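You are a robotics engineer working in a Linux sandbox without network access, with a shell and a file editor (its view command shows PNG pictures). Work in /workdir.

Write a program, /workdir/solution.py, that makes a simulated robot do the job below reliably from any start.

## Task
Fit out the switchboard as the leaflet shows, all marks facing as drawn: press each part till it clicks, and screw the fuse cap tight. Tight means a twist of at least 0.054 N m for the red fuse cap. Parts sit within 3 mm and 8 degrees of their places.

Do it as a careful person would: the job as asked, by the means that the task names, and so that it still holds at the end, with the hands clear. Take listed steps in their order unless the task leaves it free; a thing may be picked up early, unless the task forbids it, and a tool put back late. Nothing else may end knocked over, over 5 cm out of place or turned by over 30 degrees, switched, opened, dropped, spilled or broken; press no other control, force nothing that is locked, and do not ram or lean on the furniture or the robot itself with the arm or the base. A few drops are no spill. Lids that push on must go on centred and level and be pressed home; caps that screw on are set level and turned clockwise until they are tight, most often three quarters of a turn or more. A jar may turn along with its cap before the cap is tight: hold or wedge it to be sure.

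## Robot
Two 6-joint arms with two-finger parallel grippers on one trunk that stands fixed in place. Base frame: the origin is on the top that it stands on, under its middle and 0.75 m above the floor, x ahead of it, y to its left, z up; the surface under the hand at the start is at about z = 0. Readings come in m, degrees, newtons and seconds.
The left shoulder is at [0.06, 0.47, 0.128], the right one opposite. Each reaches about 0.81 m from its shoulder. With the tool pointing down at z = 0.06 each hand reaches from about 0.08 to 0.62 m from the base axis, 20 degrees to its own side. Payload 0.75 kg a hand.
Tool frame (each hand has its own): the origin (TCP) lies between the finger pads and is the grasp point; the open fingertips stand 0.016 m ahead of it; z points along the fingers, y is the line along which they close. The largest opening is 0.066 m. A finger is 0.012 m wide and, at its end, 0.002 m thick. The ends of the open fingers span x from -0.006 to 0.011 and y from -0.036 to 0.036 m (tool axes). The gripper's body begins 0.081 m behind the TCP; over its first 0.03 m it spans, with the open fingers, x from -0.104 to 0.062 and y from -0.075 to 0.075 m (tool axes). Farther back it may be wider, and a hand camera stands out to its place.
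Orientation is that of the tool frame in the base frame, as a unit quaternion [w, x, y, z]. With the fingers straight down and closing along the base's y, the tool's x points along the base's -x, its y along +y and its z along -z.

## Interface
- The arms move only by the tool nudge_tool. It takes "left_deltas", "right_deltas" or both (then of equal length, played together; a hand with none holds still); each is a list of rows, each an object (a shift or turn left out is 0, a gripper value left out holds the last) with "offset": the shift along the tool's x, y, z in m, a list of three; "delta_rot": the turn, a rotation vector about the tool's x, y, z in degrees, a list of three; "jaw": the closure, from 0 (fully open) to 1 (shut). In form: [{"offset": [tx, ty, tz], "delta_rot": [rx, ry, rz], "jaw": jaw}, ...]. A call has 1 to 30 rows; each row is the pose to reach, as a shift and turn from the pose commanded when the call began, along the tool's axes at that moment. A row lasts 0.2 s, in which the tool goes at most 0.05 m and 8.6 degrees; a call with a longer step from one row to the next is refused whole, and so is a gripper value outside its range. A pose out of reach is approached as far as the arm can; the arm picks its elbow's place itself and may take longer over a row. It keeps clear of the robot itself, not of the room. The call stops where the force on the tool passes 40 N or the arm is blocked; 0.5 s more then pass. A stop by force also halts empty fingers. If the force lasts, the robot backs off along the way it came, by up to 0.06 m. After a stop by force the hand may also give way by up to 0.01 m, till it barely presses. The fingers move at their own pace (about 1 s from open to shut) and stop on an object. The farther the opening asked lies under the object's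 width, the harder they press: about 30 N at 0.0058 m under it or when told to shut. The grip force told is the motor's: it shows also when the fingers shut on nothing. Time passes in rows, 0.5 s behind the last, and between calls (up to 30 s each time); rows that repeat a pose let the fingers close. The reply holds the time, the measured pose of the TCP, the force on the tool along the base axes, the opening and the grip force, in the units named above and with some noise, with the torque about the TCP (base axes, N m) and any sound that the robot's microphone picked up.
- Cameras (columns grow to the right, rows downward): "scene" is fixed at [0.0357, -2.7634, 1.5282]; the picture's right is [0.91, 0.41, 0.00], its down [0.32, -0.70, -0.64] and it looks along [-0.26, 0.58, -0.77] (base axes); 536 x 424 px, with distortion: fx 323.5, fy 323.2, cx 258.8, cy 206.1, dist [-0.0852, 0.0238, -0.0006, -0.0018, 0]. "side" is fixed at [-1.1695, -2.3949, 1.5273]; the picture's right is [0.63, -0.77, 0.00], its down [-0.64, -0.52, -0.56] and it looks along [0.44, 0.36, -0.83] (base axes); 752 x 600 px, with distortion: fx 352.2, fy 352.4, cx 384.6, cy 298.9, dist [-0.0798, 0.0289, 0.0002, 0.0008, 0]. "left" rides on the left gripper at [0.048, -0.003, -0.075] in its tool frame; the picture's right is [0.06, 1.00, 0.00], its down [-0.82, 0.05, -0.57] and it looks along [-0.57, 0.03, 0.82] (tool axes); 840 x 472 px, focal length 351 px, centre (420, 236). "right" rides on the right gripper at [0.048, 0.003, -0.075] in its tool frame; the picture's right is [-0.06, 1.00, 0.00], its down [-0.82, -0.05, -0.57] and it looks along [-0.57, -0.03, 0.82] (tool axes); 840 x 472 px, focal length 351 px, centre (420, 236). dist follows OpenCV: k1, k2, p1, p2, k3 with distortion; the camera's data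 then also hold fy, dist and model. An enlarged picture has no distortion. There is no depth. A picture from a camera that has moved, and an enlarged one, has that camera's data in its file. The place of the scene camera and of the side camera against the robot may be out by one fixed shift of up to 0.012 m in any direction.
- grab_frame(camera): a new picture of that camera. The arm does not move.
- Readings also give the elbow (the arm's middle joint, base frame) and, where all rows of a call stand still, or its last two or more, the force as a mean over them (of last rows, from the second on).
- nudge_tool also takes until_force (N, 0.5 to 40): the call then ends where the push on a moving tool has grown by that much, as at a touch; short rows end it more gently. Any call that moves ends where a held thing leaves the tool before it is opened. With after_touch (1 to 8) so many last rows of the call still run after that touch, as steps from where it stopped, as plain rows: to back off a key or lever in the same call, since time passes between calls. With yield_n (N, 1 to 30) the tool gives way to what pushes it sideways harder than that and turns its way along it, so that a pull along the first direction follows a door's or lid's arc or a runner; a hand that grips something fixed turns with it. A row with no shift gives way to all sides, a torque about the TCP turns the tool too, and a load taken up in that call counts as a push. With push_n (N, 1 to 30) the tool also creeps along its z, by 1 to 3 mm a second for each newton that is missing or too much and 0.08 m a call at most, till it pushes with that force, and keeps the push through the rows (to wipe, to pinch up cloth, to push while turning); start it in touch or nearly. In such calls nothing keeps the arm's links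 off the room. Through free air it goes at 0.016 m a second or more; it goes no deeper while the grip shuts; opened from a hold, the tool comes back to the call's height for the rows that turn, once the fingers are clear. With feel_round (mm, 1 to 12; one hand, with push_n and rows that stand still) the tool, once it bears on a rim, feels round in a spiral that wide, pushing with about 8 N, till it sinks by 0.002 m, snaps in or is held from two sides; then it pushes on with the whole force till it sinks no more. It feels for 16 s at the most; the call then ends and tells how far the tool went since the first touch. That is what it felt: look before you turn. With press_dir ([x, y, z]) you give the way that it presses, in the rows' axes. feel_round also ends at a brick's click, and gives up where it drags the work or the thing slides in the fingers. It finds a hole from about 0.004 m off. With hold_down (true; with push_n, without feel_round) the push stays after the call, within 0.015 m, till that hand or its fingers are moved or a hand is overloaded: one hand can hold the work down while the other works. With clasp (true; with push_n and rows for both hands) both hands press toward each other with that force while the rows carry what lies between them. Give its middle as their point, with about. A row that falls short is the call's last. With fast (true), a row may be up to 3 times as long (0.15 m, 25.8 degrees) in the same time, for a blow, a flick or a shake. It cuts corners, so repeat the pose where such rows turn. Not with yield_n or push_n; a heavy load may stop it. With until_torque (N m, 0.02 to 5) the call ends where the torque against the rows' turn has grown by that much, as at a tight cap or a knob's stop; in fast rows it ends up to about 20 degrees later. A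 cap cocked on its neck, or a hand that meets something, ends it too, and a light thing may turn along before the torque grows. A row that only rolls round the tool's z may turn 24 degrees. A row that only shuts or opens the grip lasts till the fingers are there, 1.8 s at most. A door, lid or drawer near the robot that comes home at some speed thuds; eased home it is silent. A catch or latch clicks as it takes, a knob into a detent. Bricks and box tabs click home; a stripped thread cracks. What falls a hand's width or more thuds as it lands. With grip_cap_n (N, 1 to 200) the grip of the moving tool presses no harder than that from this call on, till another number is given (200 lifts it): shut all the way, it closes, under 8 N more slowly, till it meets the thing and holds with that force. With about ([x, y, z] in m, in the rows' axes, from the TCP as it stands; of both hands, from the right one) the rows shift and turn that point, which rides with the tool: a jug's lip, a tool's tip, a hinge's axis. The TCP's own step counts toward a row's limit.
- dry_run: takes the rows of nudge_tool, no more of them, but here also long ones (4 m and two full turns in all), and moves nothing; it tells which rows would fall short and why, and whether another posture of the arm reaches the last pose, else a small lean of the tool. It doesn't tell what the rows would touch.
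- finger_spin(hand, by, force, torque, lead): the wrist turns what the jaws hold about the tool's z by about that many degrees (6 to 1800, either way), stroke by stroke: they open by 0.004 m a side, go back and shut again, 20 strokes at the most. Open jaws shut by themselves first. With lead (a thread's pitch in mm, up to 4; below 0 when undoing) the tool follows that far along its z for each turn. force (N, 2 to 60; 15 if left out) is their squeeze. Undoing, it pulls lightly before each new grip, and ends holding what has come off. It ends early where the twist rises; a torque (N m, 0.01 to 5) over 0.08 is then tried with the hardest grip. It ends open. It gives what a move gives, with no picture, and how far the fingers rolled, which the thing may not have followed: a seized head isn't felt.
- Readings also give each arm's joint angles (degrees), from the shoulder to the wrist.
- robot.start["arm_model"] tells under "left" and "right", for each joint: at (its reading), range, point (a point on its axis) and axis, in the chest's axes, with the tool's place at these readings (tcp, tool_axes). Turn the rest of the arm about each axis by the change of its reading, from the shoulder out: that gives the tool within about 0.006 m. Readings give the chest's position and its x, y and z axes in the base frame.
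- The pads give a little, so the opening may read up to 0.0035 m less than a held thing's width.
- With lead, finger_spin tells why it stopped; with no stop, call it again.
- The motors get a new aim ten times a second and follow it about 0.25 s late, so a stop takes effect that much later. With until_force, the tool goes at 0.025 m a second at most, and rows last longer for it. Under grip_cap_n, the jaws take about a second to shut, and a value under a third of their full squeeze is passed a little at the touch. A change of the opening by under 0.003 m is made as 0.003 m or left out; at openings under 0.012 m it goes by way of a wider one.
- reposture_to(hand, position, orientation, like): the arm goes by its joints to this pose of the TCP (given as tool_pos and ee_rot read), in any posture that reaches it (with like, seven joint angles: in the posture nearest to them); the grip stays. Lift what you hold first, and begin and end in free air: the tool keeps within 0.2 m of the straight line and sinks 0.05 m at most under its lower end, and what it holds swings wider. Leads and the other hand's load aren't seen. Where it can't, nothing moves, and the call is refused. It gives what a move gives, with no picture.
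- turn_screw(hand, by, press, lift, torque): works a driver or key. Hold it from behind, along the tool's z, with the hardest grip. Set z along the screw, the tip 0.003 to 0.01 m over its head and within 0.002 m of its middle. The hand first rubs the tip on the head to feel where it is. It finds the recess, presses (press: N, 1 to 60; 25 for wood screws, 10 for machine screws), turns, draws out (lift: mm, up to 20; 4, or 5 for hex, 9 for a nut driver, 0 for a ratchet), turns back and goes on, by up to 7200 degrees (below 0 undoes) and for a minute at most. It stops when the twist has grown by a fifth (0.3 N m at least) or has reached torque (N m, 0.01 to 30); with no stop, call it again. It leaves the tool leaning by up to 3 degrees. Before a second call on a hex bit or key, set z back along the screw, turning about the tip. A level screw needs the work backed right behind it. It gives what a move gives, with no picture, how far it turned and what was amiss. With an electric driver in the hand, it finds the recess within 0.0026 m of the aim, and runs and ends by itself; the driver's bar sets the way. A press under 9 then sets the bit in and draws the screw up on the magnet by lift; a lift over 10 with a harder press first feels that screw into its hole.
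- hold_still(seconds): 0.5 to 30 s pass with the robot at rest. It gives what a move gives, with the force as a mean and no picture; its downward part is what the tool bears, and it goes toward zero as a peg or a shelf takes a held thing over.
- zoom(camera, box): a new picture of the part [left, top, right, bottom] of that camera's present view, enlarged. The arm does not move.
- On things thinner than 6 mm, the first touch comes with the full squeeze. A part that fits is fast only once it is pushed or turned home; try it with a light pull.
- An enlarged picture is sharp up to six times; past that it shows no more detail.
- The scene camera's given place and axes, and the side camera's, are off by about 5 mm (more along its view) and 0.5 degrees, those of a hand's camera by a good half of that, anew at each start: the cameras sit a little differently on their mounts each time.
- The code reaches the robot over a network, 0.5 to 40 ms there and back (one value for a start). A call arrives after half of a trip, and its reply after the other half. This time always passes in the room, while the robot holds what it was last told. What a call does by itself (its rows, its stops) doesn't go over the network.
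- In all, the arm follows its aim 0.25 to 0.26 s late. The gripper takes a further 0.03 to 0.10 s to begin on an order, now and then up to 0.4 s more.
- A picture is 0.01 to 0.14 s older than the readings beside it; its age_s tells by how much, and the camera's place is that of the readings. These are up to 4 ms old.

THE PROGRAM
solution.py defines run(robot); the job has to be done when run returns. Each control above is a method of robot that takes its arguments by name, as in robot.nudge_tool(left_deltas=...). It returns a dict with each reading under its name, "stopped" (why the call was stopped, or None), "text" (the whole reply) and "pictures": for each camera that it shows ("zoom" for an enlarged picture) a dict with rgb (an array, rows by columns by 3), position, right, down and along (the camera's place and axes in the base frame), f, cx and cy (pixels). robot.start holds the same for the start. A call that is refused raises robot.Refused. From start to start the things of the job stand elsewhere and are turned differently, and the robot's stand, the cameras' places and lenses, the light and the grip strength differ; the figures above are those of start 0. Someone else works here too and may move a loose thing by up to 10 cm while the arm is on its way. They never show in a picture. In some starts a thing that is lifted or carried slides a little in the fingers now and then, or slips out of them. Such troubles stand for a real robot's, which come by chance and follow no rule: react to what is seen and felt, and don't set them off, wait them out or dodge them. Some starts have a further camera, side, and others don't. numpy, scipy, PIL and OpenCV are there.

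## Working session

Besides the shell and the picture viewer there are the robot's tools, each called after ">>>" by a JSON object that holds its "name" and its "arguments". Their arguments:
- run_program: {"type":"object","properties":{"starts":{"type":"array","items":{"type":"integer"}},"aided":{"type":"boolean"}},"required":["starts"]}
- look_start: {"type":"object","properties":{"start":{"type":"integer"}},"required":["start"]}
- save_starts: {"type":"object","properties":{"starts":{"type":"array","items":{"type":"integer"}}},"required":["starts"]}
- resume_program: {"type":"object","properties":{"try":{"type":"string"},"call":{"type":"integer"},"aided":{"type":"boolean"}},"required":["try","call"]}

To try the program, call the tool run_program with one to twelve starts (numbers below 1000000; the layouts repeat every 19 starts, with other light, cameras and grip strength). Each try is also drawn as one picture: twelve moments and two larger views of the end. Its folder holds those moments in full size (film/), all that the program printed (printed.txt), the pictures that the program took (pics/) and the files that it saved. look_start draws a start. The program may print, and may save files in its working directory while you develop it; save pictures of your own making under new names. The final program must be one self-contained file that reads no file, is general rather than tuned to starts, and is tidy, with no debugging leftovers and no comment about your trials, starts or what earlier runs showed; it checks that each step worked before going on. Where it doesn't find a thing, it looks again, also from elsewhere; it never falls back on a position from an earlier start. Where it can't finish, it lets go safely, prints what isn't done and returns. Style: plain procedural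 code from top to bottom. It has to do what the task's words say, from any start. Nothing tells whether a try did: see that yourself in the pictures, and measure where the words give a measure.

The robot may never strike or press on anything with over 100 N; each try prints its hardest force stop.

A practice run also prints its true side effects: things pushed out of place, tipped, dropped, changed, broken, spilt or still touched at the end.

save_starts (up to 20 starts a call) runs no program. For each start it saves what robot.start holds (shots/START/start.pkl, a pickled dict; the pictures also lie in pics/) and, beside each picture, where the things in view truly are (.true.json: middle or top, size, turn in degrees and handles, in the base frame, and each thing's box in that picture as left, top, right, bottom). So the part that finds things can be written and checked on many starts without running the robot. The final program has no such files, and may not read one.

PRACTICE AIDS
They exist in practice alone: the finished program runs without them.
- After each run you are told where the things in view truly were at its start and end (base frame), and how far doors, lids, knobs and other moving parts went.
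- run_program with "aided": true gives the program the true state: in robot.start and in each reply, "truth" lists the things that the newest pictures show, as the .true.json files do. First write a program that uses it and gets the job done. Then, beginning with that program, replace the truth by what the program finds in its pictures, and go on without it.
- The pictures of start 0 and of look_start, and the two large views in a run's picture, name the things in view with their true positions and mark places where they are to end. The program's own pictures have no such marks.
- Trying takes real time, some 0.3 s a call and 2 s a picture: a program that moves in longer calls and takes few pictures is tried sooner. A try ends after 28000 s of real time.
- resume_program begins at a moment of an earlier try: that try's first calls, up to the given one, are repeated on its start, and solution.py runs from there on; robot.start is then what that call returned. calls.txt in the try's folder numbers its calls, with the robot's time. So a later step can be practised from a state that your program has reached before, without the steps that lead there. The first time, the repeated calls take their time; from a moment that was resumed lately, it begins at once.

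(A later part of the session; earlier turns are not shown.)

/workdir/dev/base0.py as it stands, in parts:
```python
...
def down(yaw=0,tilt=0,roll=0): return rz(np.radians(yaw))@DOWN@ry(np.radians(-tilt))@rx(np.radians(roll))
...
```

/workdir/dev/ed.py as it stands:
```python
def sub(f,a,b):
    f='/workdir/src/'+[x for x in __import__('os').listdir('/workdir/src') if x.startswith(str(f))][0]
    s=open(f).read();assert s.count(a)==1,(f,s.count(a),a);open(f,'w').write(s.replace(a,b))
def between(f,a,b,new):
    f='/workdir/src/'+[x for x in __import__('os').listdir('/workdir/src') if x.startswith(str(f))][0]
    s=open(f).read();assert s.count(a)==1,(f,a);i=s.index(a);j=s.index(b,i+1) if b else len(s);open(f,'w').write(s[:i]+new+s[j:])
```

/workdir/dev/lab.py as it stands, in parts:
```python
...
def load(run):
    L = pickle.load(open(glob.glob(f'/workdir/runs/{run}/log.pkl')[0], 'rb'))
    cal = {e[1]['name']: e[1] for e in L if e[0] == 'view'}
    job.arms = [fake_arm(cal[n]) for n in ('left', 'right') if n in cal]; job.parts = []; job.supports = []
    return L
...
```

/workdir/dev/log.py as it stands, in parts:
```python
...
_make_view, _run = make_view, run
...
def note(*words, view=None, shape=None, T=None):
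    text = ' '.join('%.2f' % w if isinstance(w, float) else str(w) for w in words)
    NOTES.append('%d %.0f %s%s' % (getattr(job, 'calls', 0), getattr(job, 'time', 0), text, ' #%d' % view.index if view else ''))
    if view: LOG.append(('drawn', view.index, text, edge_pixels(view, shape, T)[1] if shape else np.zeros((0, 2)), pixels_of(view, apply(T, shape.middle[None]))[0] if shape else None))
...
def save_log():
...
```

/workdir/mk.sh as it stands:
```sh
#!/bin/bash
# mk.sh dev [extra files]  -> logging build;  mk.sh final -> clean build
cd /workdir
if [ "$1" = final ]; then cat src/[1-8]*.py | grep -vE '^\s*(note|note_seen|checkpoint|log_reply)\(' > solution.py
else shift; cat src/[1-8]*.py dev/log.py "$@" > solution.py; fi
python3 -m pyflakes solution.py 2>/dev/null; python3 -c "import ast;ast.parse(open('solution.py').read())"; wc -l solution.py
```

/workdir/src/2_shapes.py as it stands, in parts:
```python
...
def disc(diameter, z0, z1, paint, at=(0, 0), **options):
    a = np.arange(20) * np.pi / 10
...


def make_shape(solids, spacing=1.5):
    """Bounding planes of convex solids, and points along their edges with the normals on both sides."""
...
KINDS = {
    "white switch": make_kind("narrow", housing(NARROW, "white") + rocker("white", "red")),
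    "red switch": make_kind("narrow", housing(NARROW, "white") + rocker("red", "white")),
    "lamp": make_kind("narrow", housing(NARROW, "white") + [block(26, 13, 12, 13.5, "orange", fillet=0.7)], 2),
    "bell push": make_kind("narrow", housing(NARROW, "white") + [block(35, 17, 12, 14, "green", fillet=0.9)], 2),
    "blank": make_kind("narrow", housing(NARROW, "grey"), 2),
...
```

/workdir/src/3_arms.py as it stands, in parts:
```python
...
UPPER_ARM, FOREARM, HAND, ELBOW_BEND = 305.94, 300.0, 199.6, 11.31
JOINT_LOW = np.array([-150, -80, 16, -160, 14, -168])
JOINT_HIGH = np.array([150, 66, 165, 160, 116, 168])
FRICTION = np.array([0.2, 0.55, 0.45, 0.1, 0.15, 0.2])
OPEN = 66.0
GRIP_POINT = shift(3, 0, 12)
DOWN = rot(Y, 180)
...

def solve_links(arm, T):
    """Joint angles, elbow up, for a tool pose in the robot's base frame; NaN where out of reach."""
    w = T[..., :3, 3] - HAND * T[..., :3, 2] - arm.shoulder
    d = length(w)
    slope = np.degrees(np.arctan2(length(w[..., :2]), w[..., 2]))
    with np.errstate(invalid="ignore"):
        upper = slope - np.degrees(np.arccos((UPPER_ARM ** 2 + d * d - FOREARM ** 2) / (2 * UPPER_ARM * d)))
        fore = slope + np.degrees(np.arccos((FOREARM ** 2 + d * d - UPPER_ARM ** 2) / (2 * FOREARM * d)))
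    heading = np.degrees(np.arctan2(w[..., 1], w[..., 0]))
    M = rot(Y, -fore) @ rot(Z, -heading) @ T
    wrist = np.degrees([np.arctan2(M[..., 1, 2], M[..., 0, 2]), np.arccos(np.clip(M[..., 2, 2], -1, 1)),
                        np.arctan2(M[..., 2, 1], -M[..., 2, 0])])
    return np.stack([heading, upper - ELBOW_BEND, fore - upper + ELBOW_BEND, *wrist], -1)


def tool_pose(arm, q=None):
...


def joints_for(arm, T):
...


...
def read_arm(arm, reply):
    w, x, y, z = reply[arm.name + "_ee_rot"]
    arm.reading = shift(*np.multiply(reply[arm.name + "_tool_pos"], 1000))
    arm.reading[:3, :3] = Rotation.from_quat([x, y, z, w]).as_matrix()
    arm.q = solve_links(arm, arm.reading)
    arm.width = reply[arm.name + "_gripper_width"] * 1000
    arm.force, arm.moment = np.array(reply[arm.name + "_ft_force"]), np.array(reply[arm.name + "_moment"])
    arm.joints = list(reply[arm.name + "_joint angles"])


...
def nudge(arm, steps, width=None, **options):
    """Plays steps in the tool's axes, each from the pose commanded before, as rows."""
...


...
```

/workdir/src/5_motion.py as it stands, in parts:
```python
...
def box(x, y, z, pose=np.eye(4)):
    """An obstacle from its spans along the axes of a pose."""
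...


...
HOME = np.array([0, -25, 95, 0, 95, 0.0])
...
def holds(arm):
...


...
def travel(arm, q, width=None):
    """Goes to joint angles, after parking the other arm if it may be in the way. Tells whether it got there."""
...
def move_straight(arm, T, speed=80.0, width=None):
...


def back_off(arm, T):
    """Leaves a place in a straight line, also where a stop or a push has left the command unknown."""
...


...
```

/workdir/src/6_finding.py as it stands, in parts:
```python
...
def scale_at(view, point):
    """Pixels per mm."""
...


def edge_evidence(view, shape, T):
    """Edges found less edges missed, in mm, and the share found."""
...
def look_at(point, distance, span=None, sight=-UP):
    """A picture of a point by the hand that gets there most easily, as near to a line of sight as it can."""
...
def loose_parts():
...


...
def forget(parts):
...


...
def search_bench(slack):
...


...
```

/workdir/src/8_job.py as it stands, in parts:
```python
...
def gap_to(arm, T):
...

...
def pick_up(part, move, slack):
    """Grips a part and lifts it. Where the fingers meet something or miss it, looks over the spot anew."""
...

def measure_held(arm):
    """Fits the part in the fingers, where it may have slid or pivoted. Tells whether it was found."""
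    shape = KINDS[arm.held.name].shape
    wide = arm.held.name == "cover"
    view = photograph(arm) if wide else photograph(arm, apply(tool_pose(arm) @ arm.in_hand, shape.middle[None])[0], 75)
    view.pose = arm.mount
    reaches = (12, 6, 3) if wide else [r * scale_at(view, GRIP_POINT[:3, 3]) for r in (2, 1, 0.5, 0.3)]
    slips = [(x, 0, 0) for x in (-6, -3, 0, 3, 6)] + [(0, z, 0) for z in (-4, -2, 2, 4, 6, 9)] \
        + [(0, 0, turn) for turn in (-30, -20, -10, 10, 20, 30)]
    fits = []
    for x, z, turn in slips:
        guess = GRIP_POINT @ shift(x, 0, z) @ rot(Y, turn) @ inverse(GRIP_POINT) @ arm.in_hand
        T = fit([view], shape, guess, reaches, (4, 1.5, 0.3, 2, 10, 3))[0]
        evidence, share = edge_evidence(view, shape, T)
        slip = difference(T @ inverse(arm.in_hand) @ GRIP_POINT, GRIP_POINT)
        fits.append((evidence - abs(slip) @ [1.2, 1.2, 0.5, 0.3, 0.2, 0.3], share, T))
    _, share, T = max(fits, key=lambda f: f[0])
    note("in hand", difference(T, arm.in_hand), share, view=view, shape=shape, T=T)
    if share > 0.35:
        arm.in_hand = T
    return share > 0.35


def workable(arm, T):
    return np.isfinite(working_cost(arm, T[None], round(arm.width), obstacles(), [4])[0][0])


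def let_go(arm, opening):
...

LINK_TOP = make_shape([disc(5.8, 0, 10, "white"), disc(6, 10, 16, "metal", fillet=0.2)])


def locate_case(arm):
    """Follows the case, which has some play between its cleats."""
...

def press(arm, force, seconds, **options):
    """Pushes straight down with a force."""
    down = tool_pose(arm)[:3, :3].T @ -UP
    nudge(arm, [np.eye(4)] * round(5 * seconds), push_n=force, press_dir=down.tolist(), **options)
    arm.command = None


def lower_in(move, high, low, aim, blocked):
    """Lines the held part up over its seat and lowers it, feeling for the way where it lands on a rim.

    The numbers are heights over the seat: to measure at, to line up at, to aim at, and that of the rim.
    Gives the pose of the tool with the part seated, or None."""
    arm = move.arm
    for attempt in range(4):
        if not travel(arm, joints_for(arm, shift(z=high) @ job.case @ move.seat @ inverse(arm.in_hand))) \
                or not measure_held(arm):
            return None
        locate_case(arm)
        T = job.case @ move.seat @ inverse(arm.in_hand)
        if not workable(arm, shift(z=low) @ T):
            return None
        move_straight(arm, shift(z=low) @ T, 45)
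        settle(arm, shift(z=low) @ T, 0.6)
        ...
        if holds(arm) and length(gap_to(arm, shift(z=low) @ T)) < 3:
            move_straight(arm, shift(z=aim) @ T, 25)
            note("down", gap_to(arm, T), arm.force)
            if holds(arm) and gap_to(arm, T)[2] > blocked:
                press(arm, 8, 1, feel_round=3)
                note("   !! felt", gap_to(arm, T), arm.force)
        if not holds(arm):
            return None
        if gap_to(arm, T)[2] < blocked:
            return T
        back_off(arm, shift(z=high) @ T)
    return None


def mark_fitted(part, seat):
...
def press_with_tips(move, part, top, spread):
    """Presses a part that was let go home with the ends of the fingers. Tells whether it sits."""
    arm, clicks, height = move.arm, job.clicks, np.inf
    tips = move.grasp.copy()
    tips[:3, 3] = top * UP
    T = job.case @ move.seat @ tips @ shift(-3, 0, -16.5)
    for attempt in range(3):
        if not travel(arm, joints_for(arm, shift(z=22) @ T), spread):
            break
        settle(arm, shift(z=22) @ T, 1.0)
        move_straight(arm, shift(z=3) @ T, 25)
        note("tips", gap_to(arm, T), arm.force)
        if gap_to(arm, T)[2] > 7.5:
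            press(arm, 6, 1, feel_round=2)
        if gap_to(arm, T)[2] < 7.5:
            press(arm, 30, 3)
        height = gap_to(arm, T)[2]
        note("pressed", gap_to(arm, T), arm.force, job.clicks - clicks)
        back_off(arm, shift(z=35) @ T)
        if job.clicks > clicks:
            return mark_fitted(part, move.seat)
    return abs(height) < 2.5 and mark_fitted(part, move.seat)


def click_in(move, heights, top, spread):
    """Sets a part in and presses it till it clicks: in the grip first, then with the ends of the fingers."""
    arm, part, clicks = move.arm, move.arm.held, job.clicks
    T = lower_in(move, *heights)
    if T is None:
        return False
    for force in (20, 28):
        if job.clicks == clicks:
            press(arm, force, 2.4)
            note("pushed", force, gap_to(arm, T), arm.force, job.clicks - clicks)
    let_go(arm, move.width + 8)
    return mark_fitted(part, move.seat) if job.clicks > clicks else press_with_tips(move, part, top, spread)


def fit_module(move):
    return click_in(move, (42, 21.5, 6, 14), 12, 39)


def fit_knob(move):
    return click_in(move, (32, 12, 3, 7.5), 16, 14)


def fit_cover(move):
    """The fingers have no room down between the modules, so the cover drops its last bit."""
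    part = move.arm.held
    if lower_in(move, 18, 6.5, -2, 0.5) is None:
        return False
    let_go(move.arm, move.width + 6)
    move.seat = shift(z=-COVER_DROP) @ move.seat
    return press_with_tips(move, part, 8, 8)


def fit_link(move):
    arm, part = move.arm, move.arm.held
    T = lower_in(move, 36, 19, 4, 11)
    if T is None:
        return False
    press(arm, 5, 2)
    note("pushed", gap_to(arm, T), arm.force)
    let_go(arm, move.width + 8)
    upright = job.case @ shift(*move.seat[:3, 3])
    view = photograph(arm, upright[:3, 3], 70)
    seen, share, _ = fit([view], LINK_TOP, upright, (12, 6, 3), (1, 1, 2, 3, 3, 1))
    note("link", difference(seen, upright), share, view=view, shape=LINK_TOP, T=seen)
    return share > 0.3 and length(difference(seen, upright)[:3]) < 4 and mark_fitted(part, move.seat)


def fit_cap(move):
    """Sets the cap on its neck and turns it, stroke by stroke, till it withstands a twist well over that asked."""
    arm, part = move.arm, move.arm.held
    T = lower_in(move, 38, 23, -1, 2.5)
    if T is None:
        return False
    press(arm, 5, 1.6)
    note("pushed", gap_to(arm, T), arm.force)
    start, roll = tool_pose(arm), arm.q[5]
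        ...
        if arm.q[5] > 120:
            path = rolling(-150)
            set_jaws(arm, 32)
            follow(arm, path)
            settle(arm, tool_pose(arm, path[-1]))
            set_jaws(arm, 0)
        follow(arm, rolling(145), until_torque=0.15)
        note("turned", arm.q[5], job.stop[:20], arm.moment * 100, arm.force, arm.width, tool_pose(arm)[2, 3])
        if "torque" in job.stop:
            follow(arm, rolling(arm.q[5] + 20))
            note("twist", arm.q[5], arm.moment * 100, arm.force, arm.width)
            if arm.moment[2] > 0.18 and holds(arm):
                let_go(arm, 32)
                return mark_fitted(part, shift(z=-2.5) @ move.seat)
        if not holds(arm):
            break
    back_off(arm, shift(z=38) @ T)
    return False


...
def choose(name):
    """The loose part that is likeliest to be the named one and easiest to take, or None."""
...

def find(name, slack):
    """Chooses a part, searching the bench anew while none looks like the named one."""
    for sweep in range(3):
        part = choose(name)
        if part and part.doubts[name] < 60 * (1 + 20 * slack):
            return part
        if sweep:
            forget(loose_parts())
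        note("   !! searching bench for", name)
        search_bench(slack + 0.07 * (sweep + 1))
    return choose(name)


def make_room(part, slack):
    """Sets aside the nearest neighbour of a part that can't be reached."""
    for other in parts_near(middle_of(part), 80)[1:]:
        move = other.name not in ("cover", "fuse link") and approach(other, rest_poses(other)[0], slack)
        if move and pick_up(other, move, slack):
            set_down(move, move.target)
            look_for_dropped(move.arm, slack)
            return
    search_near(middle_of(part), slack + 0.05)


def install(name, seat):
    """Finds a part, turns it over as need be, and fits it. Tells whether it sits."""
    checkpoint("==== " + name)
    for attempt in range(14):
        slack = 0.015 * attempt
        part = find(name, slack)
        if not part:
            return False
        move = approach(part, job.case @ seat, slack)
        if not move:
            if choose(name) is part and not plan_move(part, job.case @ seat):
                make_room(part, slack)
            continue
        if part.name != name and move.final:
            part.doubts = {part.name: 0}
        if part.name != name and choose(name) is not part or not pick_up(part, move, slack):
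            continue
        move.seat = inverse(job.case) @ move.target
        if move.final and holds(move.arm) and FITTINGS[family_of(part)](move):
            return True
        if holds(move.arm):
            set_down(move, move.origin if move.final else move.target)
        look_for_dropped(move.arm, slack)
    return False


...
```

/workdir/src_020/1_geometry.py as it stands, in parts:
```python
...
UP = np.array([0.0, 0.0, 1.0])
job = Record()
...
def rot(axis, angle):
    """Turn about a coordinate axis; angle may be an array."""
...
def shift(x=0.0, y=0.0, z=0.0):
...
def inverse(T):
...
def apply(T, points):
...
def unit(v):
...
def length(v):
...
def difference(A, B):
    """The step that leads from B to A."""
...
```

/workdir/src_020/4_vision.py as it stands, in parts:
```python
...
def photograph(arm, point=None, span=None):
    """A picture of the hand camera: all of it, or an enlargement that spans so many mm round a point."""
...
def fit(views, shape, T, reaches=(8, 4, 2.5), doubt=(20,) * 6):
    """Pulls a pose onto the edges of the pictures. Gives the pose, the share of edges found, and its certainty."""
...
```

View /workdir/v/a.jpg

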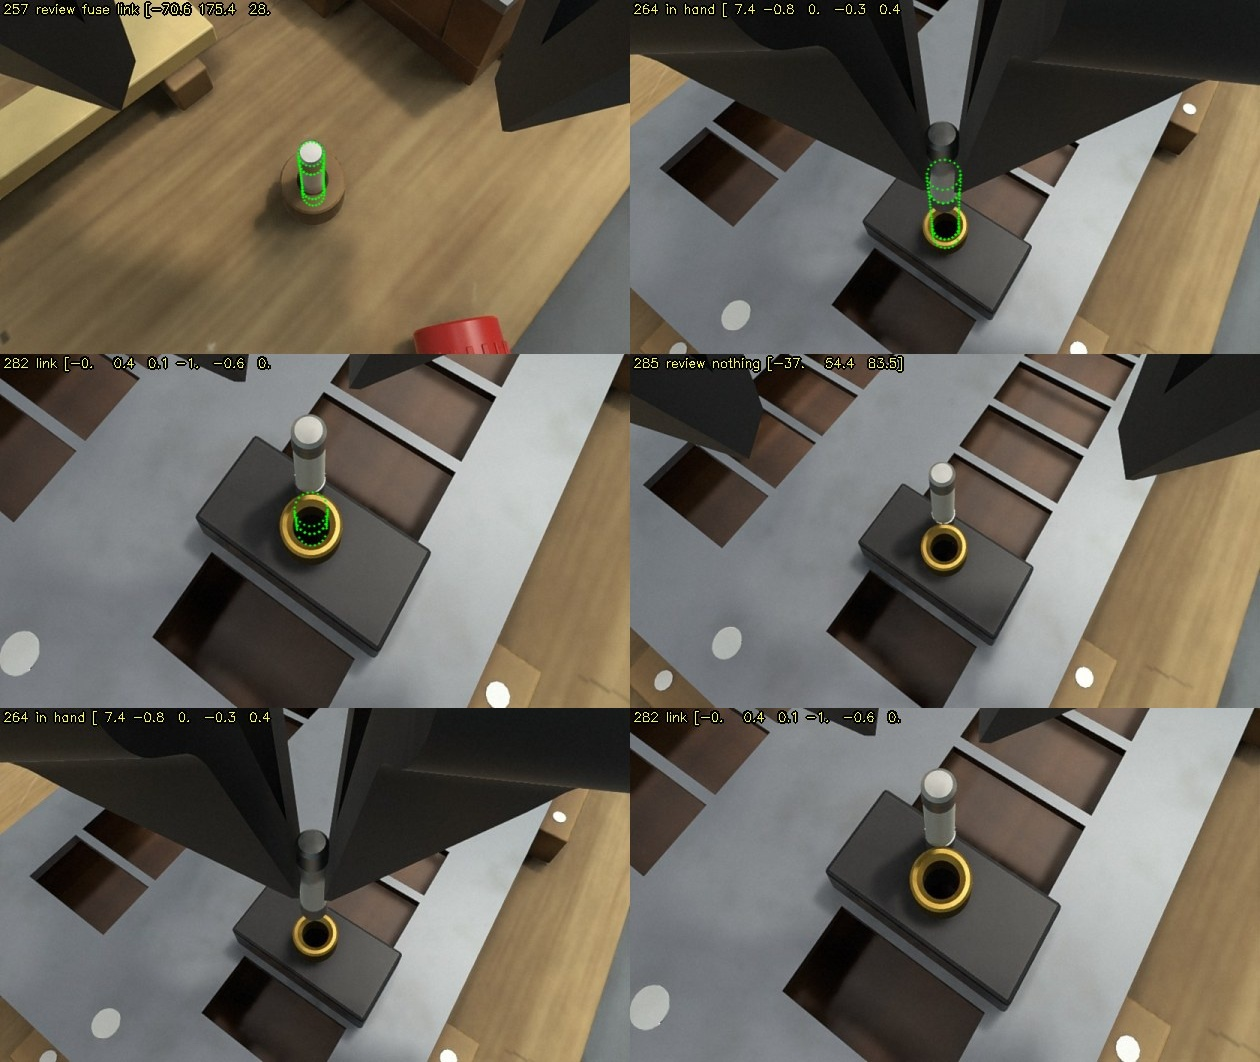

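```bash
cd /workdir && python3 - <<'E'
exec(open('dev/ed.py').read())
sub(3,'''def solve_links(arm, T):
    """Joint angles, elbow up, for a tool pose in the robot's base frame; NaN where out of reach."""
    w = T[..., :3, 3] - HAND * T[..., :3, 2] - arm.shoulder
    d = length(w)
''','''def solve_links(arm, T, reach=np.inf):
    """Joint angles, elbow up, for a tool pose in the robot's base frame; NaN where out of reach."""
    w = T[..., :3, 3] - HAND * T[..., :3, 2] - arm.shoulder
    d = np.minimum(length(w), reach)
''')
sub(3,'arm.q = solve_links(arm, arm.reading)','arm.q = solve_links(arm, arm.reading, UPPER_ARM + FOREARM - 0.01)')
sub(3,'[-150, -80, 16, -160','[-150, -80, 25, -160')
sub(3,'OPEN = 66.0\n','GIVE = np.array([1.33, 0.22, 0.25, 5.5, 1.55, 5.5])  # degrees per N m\nOPEN = 66.0\n')
between(8,'def measure_held','def workable','''def fit_held(arm, views):
    """The likeliest seat of the held part in the fingers, how far that is from the last one, and the edges found."""
    shape = KINDS[arm.held.name].shape
    scale = scale_at(views[0], GRIP_POINT[:3, 3])
    reaches = (12, 6, 3) if arm.held.name == "cover" else [r * scale for r in (2, 1, 0.5, 0.3)]
    slips = [(x, 0, 0) for x in (-6, -3, 0, 3, 6)] + [(0, z, 0) for z in (-4, -2, 2, 4, 6, 9)] \\
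        + [(0, 0, turn) for turn in (-30, -20, -10, 10, 20, 30)]
    fits = []
    for x, z, turn in slips:
        guess = GRIP_POINT @ shift(x, 0, z) @ rot(Y, turn) @ inverse(GRIP_POINT) @ arm.in_hand
        T = fit(views, shape, guess, reaches, (4, 1.5, 0.3, 2, 10, 3))[0]
        evidence, share = np.mean([edge_evidence(view, shape, T) for view in views], 0)
        slip = abs(difference(T @ inverse(arm.in_hand) @ GRIP_POINT, GRIP_POINT)) @ [1.2, 1.2, 0.5, 0.3, 0.2, 0.3]
        fits.append((evidence - slip, T, slip, share))
    return max(fits, key=lambda f: f[0])[1:]


def measure_held(arm):
    """Fits the part in the fingers; if it seems to have slid, also before another background. Tells if it was found."""
    views, shape = [], KINDS[arm.held.name].shape
    for look in range(2):
        if look:
            move_straight(arm, shift(z=8) @ tool_pose(arm) @ shift(y=14))
        middle = apply(tool_pose(arm) @ arm.in_hand, shape.middle[None])[0]
        views.append(photograph(arm) if arm.held.name == "cover" else photograph(arm, middle, 75))
        views[-1].pose = arm.mount
        T, slip, share = fit_held(arm, views)
        note("in hand", difference(T, arm.in_hand), share, slip, view=views[-1], shape=shape, T=T)
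        if share > 0.45 and slip < 3:
            break
    if share > 0.35:
        arm.in_hand = T
    return share > 0.35


''')
sub(8,'''LINK_TOP = make_shape([disc(5.8, 0, 10, "white"), disc(6, 10, 16, "metal", fillet=0.2)])


''','')
between(8,'def press(','def lower_in','''def press(arm, force, seconds, **options):
    """Pushes straight down. A firm push is aimed the way the soft joints give, so that it doesn't drift sideways."""
    T, way = tool_pose(arm), -UP
    if force > 10:
        rates = tool_pose(arm, arm.q + np.eye(6) / 10)[:, :3, 3] - T[:3, 3]
        way = unit(rates.T @ (GIVE * (rates @ way)))
    nudge(arm, [np.eye(4)] * round(5 * seconds), push_n=force, press_dir=(way @ T[:3, :3]).tolist(), **options)
    arm.command = None


''')
sub(8,'''    arm = move.arm
    for attempt in range(4):
        if not travel(arm, joints_for(arm, shift(z=high)''','''    arm, clicks = move.arm, job.clicks
    for attempt in range(4):
        if not travel(arm, joints_for(arm, shift(z=high)''')
sub(8,'''        if gap_to(arm, T)[2] < blocked:
            return T''','''        if gap_to(arm, T)[2] < blocked or job.clicks > clicks:
            return T''')
between(8,'def click_in','def fit_cover','''def fit_module(move):
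    """Sets a module in and presses it till it clicks: in the grip first, then with the ends of the fingers."""
    arm, part, clicks = move.arm, move.arm.held, job.clicks
    T = lower_in(move, 42, 21.5, 6, 14)
    if T is None:
        return False
    for force in (20, 28):
        if job.clicks == clicks:
            press(arm, force, 2.4)
            note("pushed", force, gap_to(arm, T), arm.force, job.clicks - clicks)
    let_go(arm, move.width + 8)
    return mark_fitted(part, move.seat) if job.clicks > clicks else press_with_tips(move, part, 12, 39)


def fit_knob(move):
    """A firm push would turn the knob in the grip: it is let go on its shaft, and pressed if it points right."""
    arm, part, clicks = move.arm, move.arm.held, job.clicks
    if lower_in(move, 32, 12, 0, 5) is None:
        return False
    let_go(arm, move.width + 8)
    if job.clicks > clicks:
        return mark_fitted(part, move.seat)
    seat = job.case @ move.seat
    view = photograph(arm, seat[:3, 3] + 10 * UP, 70)
    seen, share, _ = max((fit([view], KINDS["knob"].shape, seat @ shift(z=z) @ rot(Z, turn), (12, 6, 3),
                              (0.5, 0.5, 3, 3, 3, 10)) for z in (1, 5) for turn in (-10, 0, 10)), key=lambda f: f[1])
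    note("knob set", difference(seen, seat), share, view=view, shape=KINDS["knob"].shape, T=seen)
    if share > 0.5 and abs(difference(seen, seat)[5]) > 4.5:
        part.pose = seen
        return False
    return press_with_tips(move, part, 16, 14)


''')
between(8,'def fit_link','def fit_cap','''def fit_link(move):
    """Only the bore lets the link sink to its full depth."""
    arm, part = move.arm, move.arm.held
    T = lower_in(move, 36, 19, 1, 5.5)
    if T is None:
        return False
    press(arm, 5, 2)
    note("pushed", gap_to(arm, T), arm.force)
    if not holds(arm) or gap_to(arm, T)[2] > 3:
        back_off(arm, shift(z=36) @ T)
        return False
    let_go(arm, move.width + 8)
    return mark_fitted(part, move.seat)


''')
sub(8,'''        if "torque" in job.stop:
''','''        if "torque" in job.stop or arm.moment[2] > 0.15:
''')
sub(8,'arm.moment[2] > 0.18 and','arm.moment[2] > 0.13 and')
sub(8,'''        if part.name != name and move.final:
            part.doubts = {part.name: 0}
        if part.name != name and choose(name) is not part or not pick_up(part, move, slack):
            continue
''','''        if choose(name) is not part and part.name != name or not could_be(part, name, slack):
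            continue
        if not pick_up(part, move, slack):
            continue
''')
between(8,'def find(','def make_room','''def could_be(part, name, slack):
    return part is not None and part.doubts[name] < 40 + 600 * slack


def find(name, slack):
    """Chooses a part, searching the bench anew while none looks like the named one."""
    for sweep in range(3):
        if could_be(choose(name), name, slack):
            break
        if sweep:
            forget(loose_parts())
        note("   !! searching bench for", name)
        search_bench(slack + 0.07 * (sweep + 1))
    return choose(name) if could_be(choose(name), name, slack + 0.1) else None


''')
E
cat >> dev/log.py <<'E'
def final_check():
    """dev only: pictures of the finished work"""
    built = [p for p in job.parts if p.seat is not None]
    job.supports = job.supports + [box((-80, 80), (-118, 118), (0, 100))]
    for y in (-60, 60):
        v = look_at(np.array([0, y, 70.0]), 190, 170)
        note("final", view=v)
    for arm in job.arms: travel(arm, HOME, OPEN)
def run(robot):
    try: _run(robot); final_check()
    except Exception: note('   !! CRASH', traceback.format_exc()); raise
    finally: save_log()
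E
cat > dev/t35.py <<'E'
exec(open('/workdir/dev/lab.py').read())
L=load('020_start42');arm=job.arms[0]
for q in ([-60,47.5,41,2,77,163],[-53,11,98,2,72,7],[-57,20,88,-3,72,31],[-63,36,65,13,54,145]):
    arm.q=np.array(q,float);T=tool_pose(arm);rates = tool_pose(arm, arm.q + np.eye(6) / 10)[:, :3, 3] - T[:3, 3]
    print(unit(rates.T @ (GIVE * (rates @ -UP))))
E
python3 dev/t35.py; ./mk.sh dev
```

```text
[-0.22  0.2  -0.96]
[-0.35  0.16 -0.92]
[-0.1   0.33 -0.94]
[-0.34  0.21 -0.92]
1756 solution.py
```

```bash
cd /workdir && python3 - <<'E'
exec(open('dev/ed.py').read())
sub(8,'''        way = unit(rates.T @ (GIVE * (rates @ way)))
''','''        way = unit(rates.T @ (GIVE * (rates @ way)))
        way = unit(np.r_[way[:2] * min(1, 0.4 / length(way[:2])), -0.92])
''')
sub(8,'press(arm, 30, 3)','press(arm, 28, 3)')
sub(8,'for force in (20, 28):','for force in (19, 27):')
E
./mk.sh dev
```

```text
1757 solution.py
```

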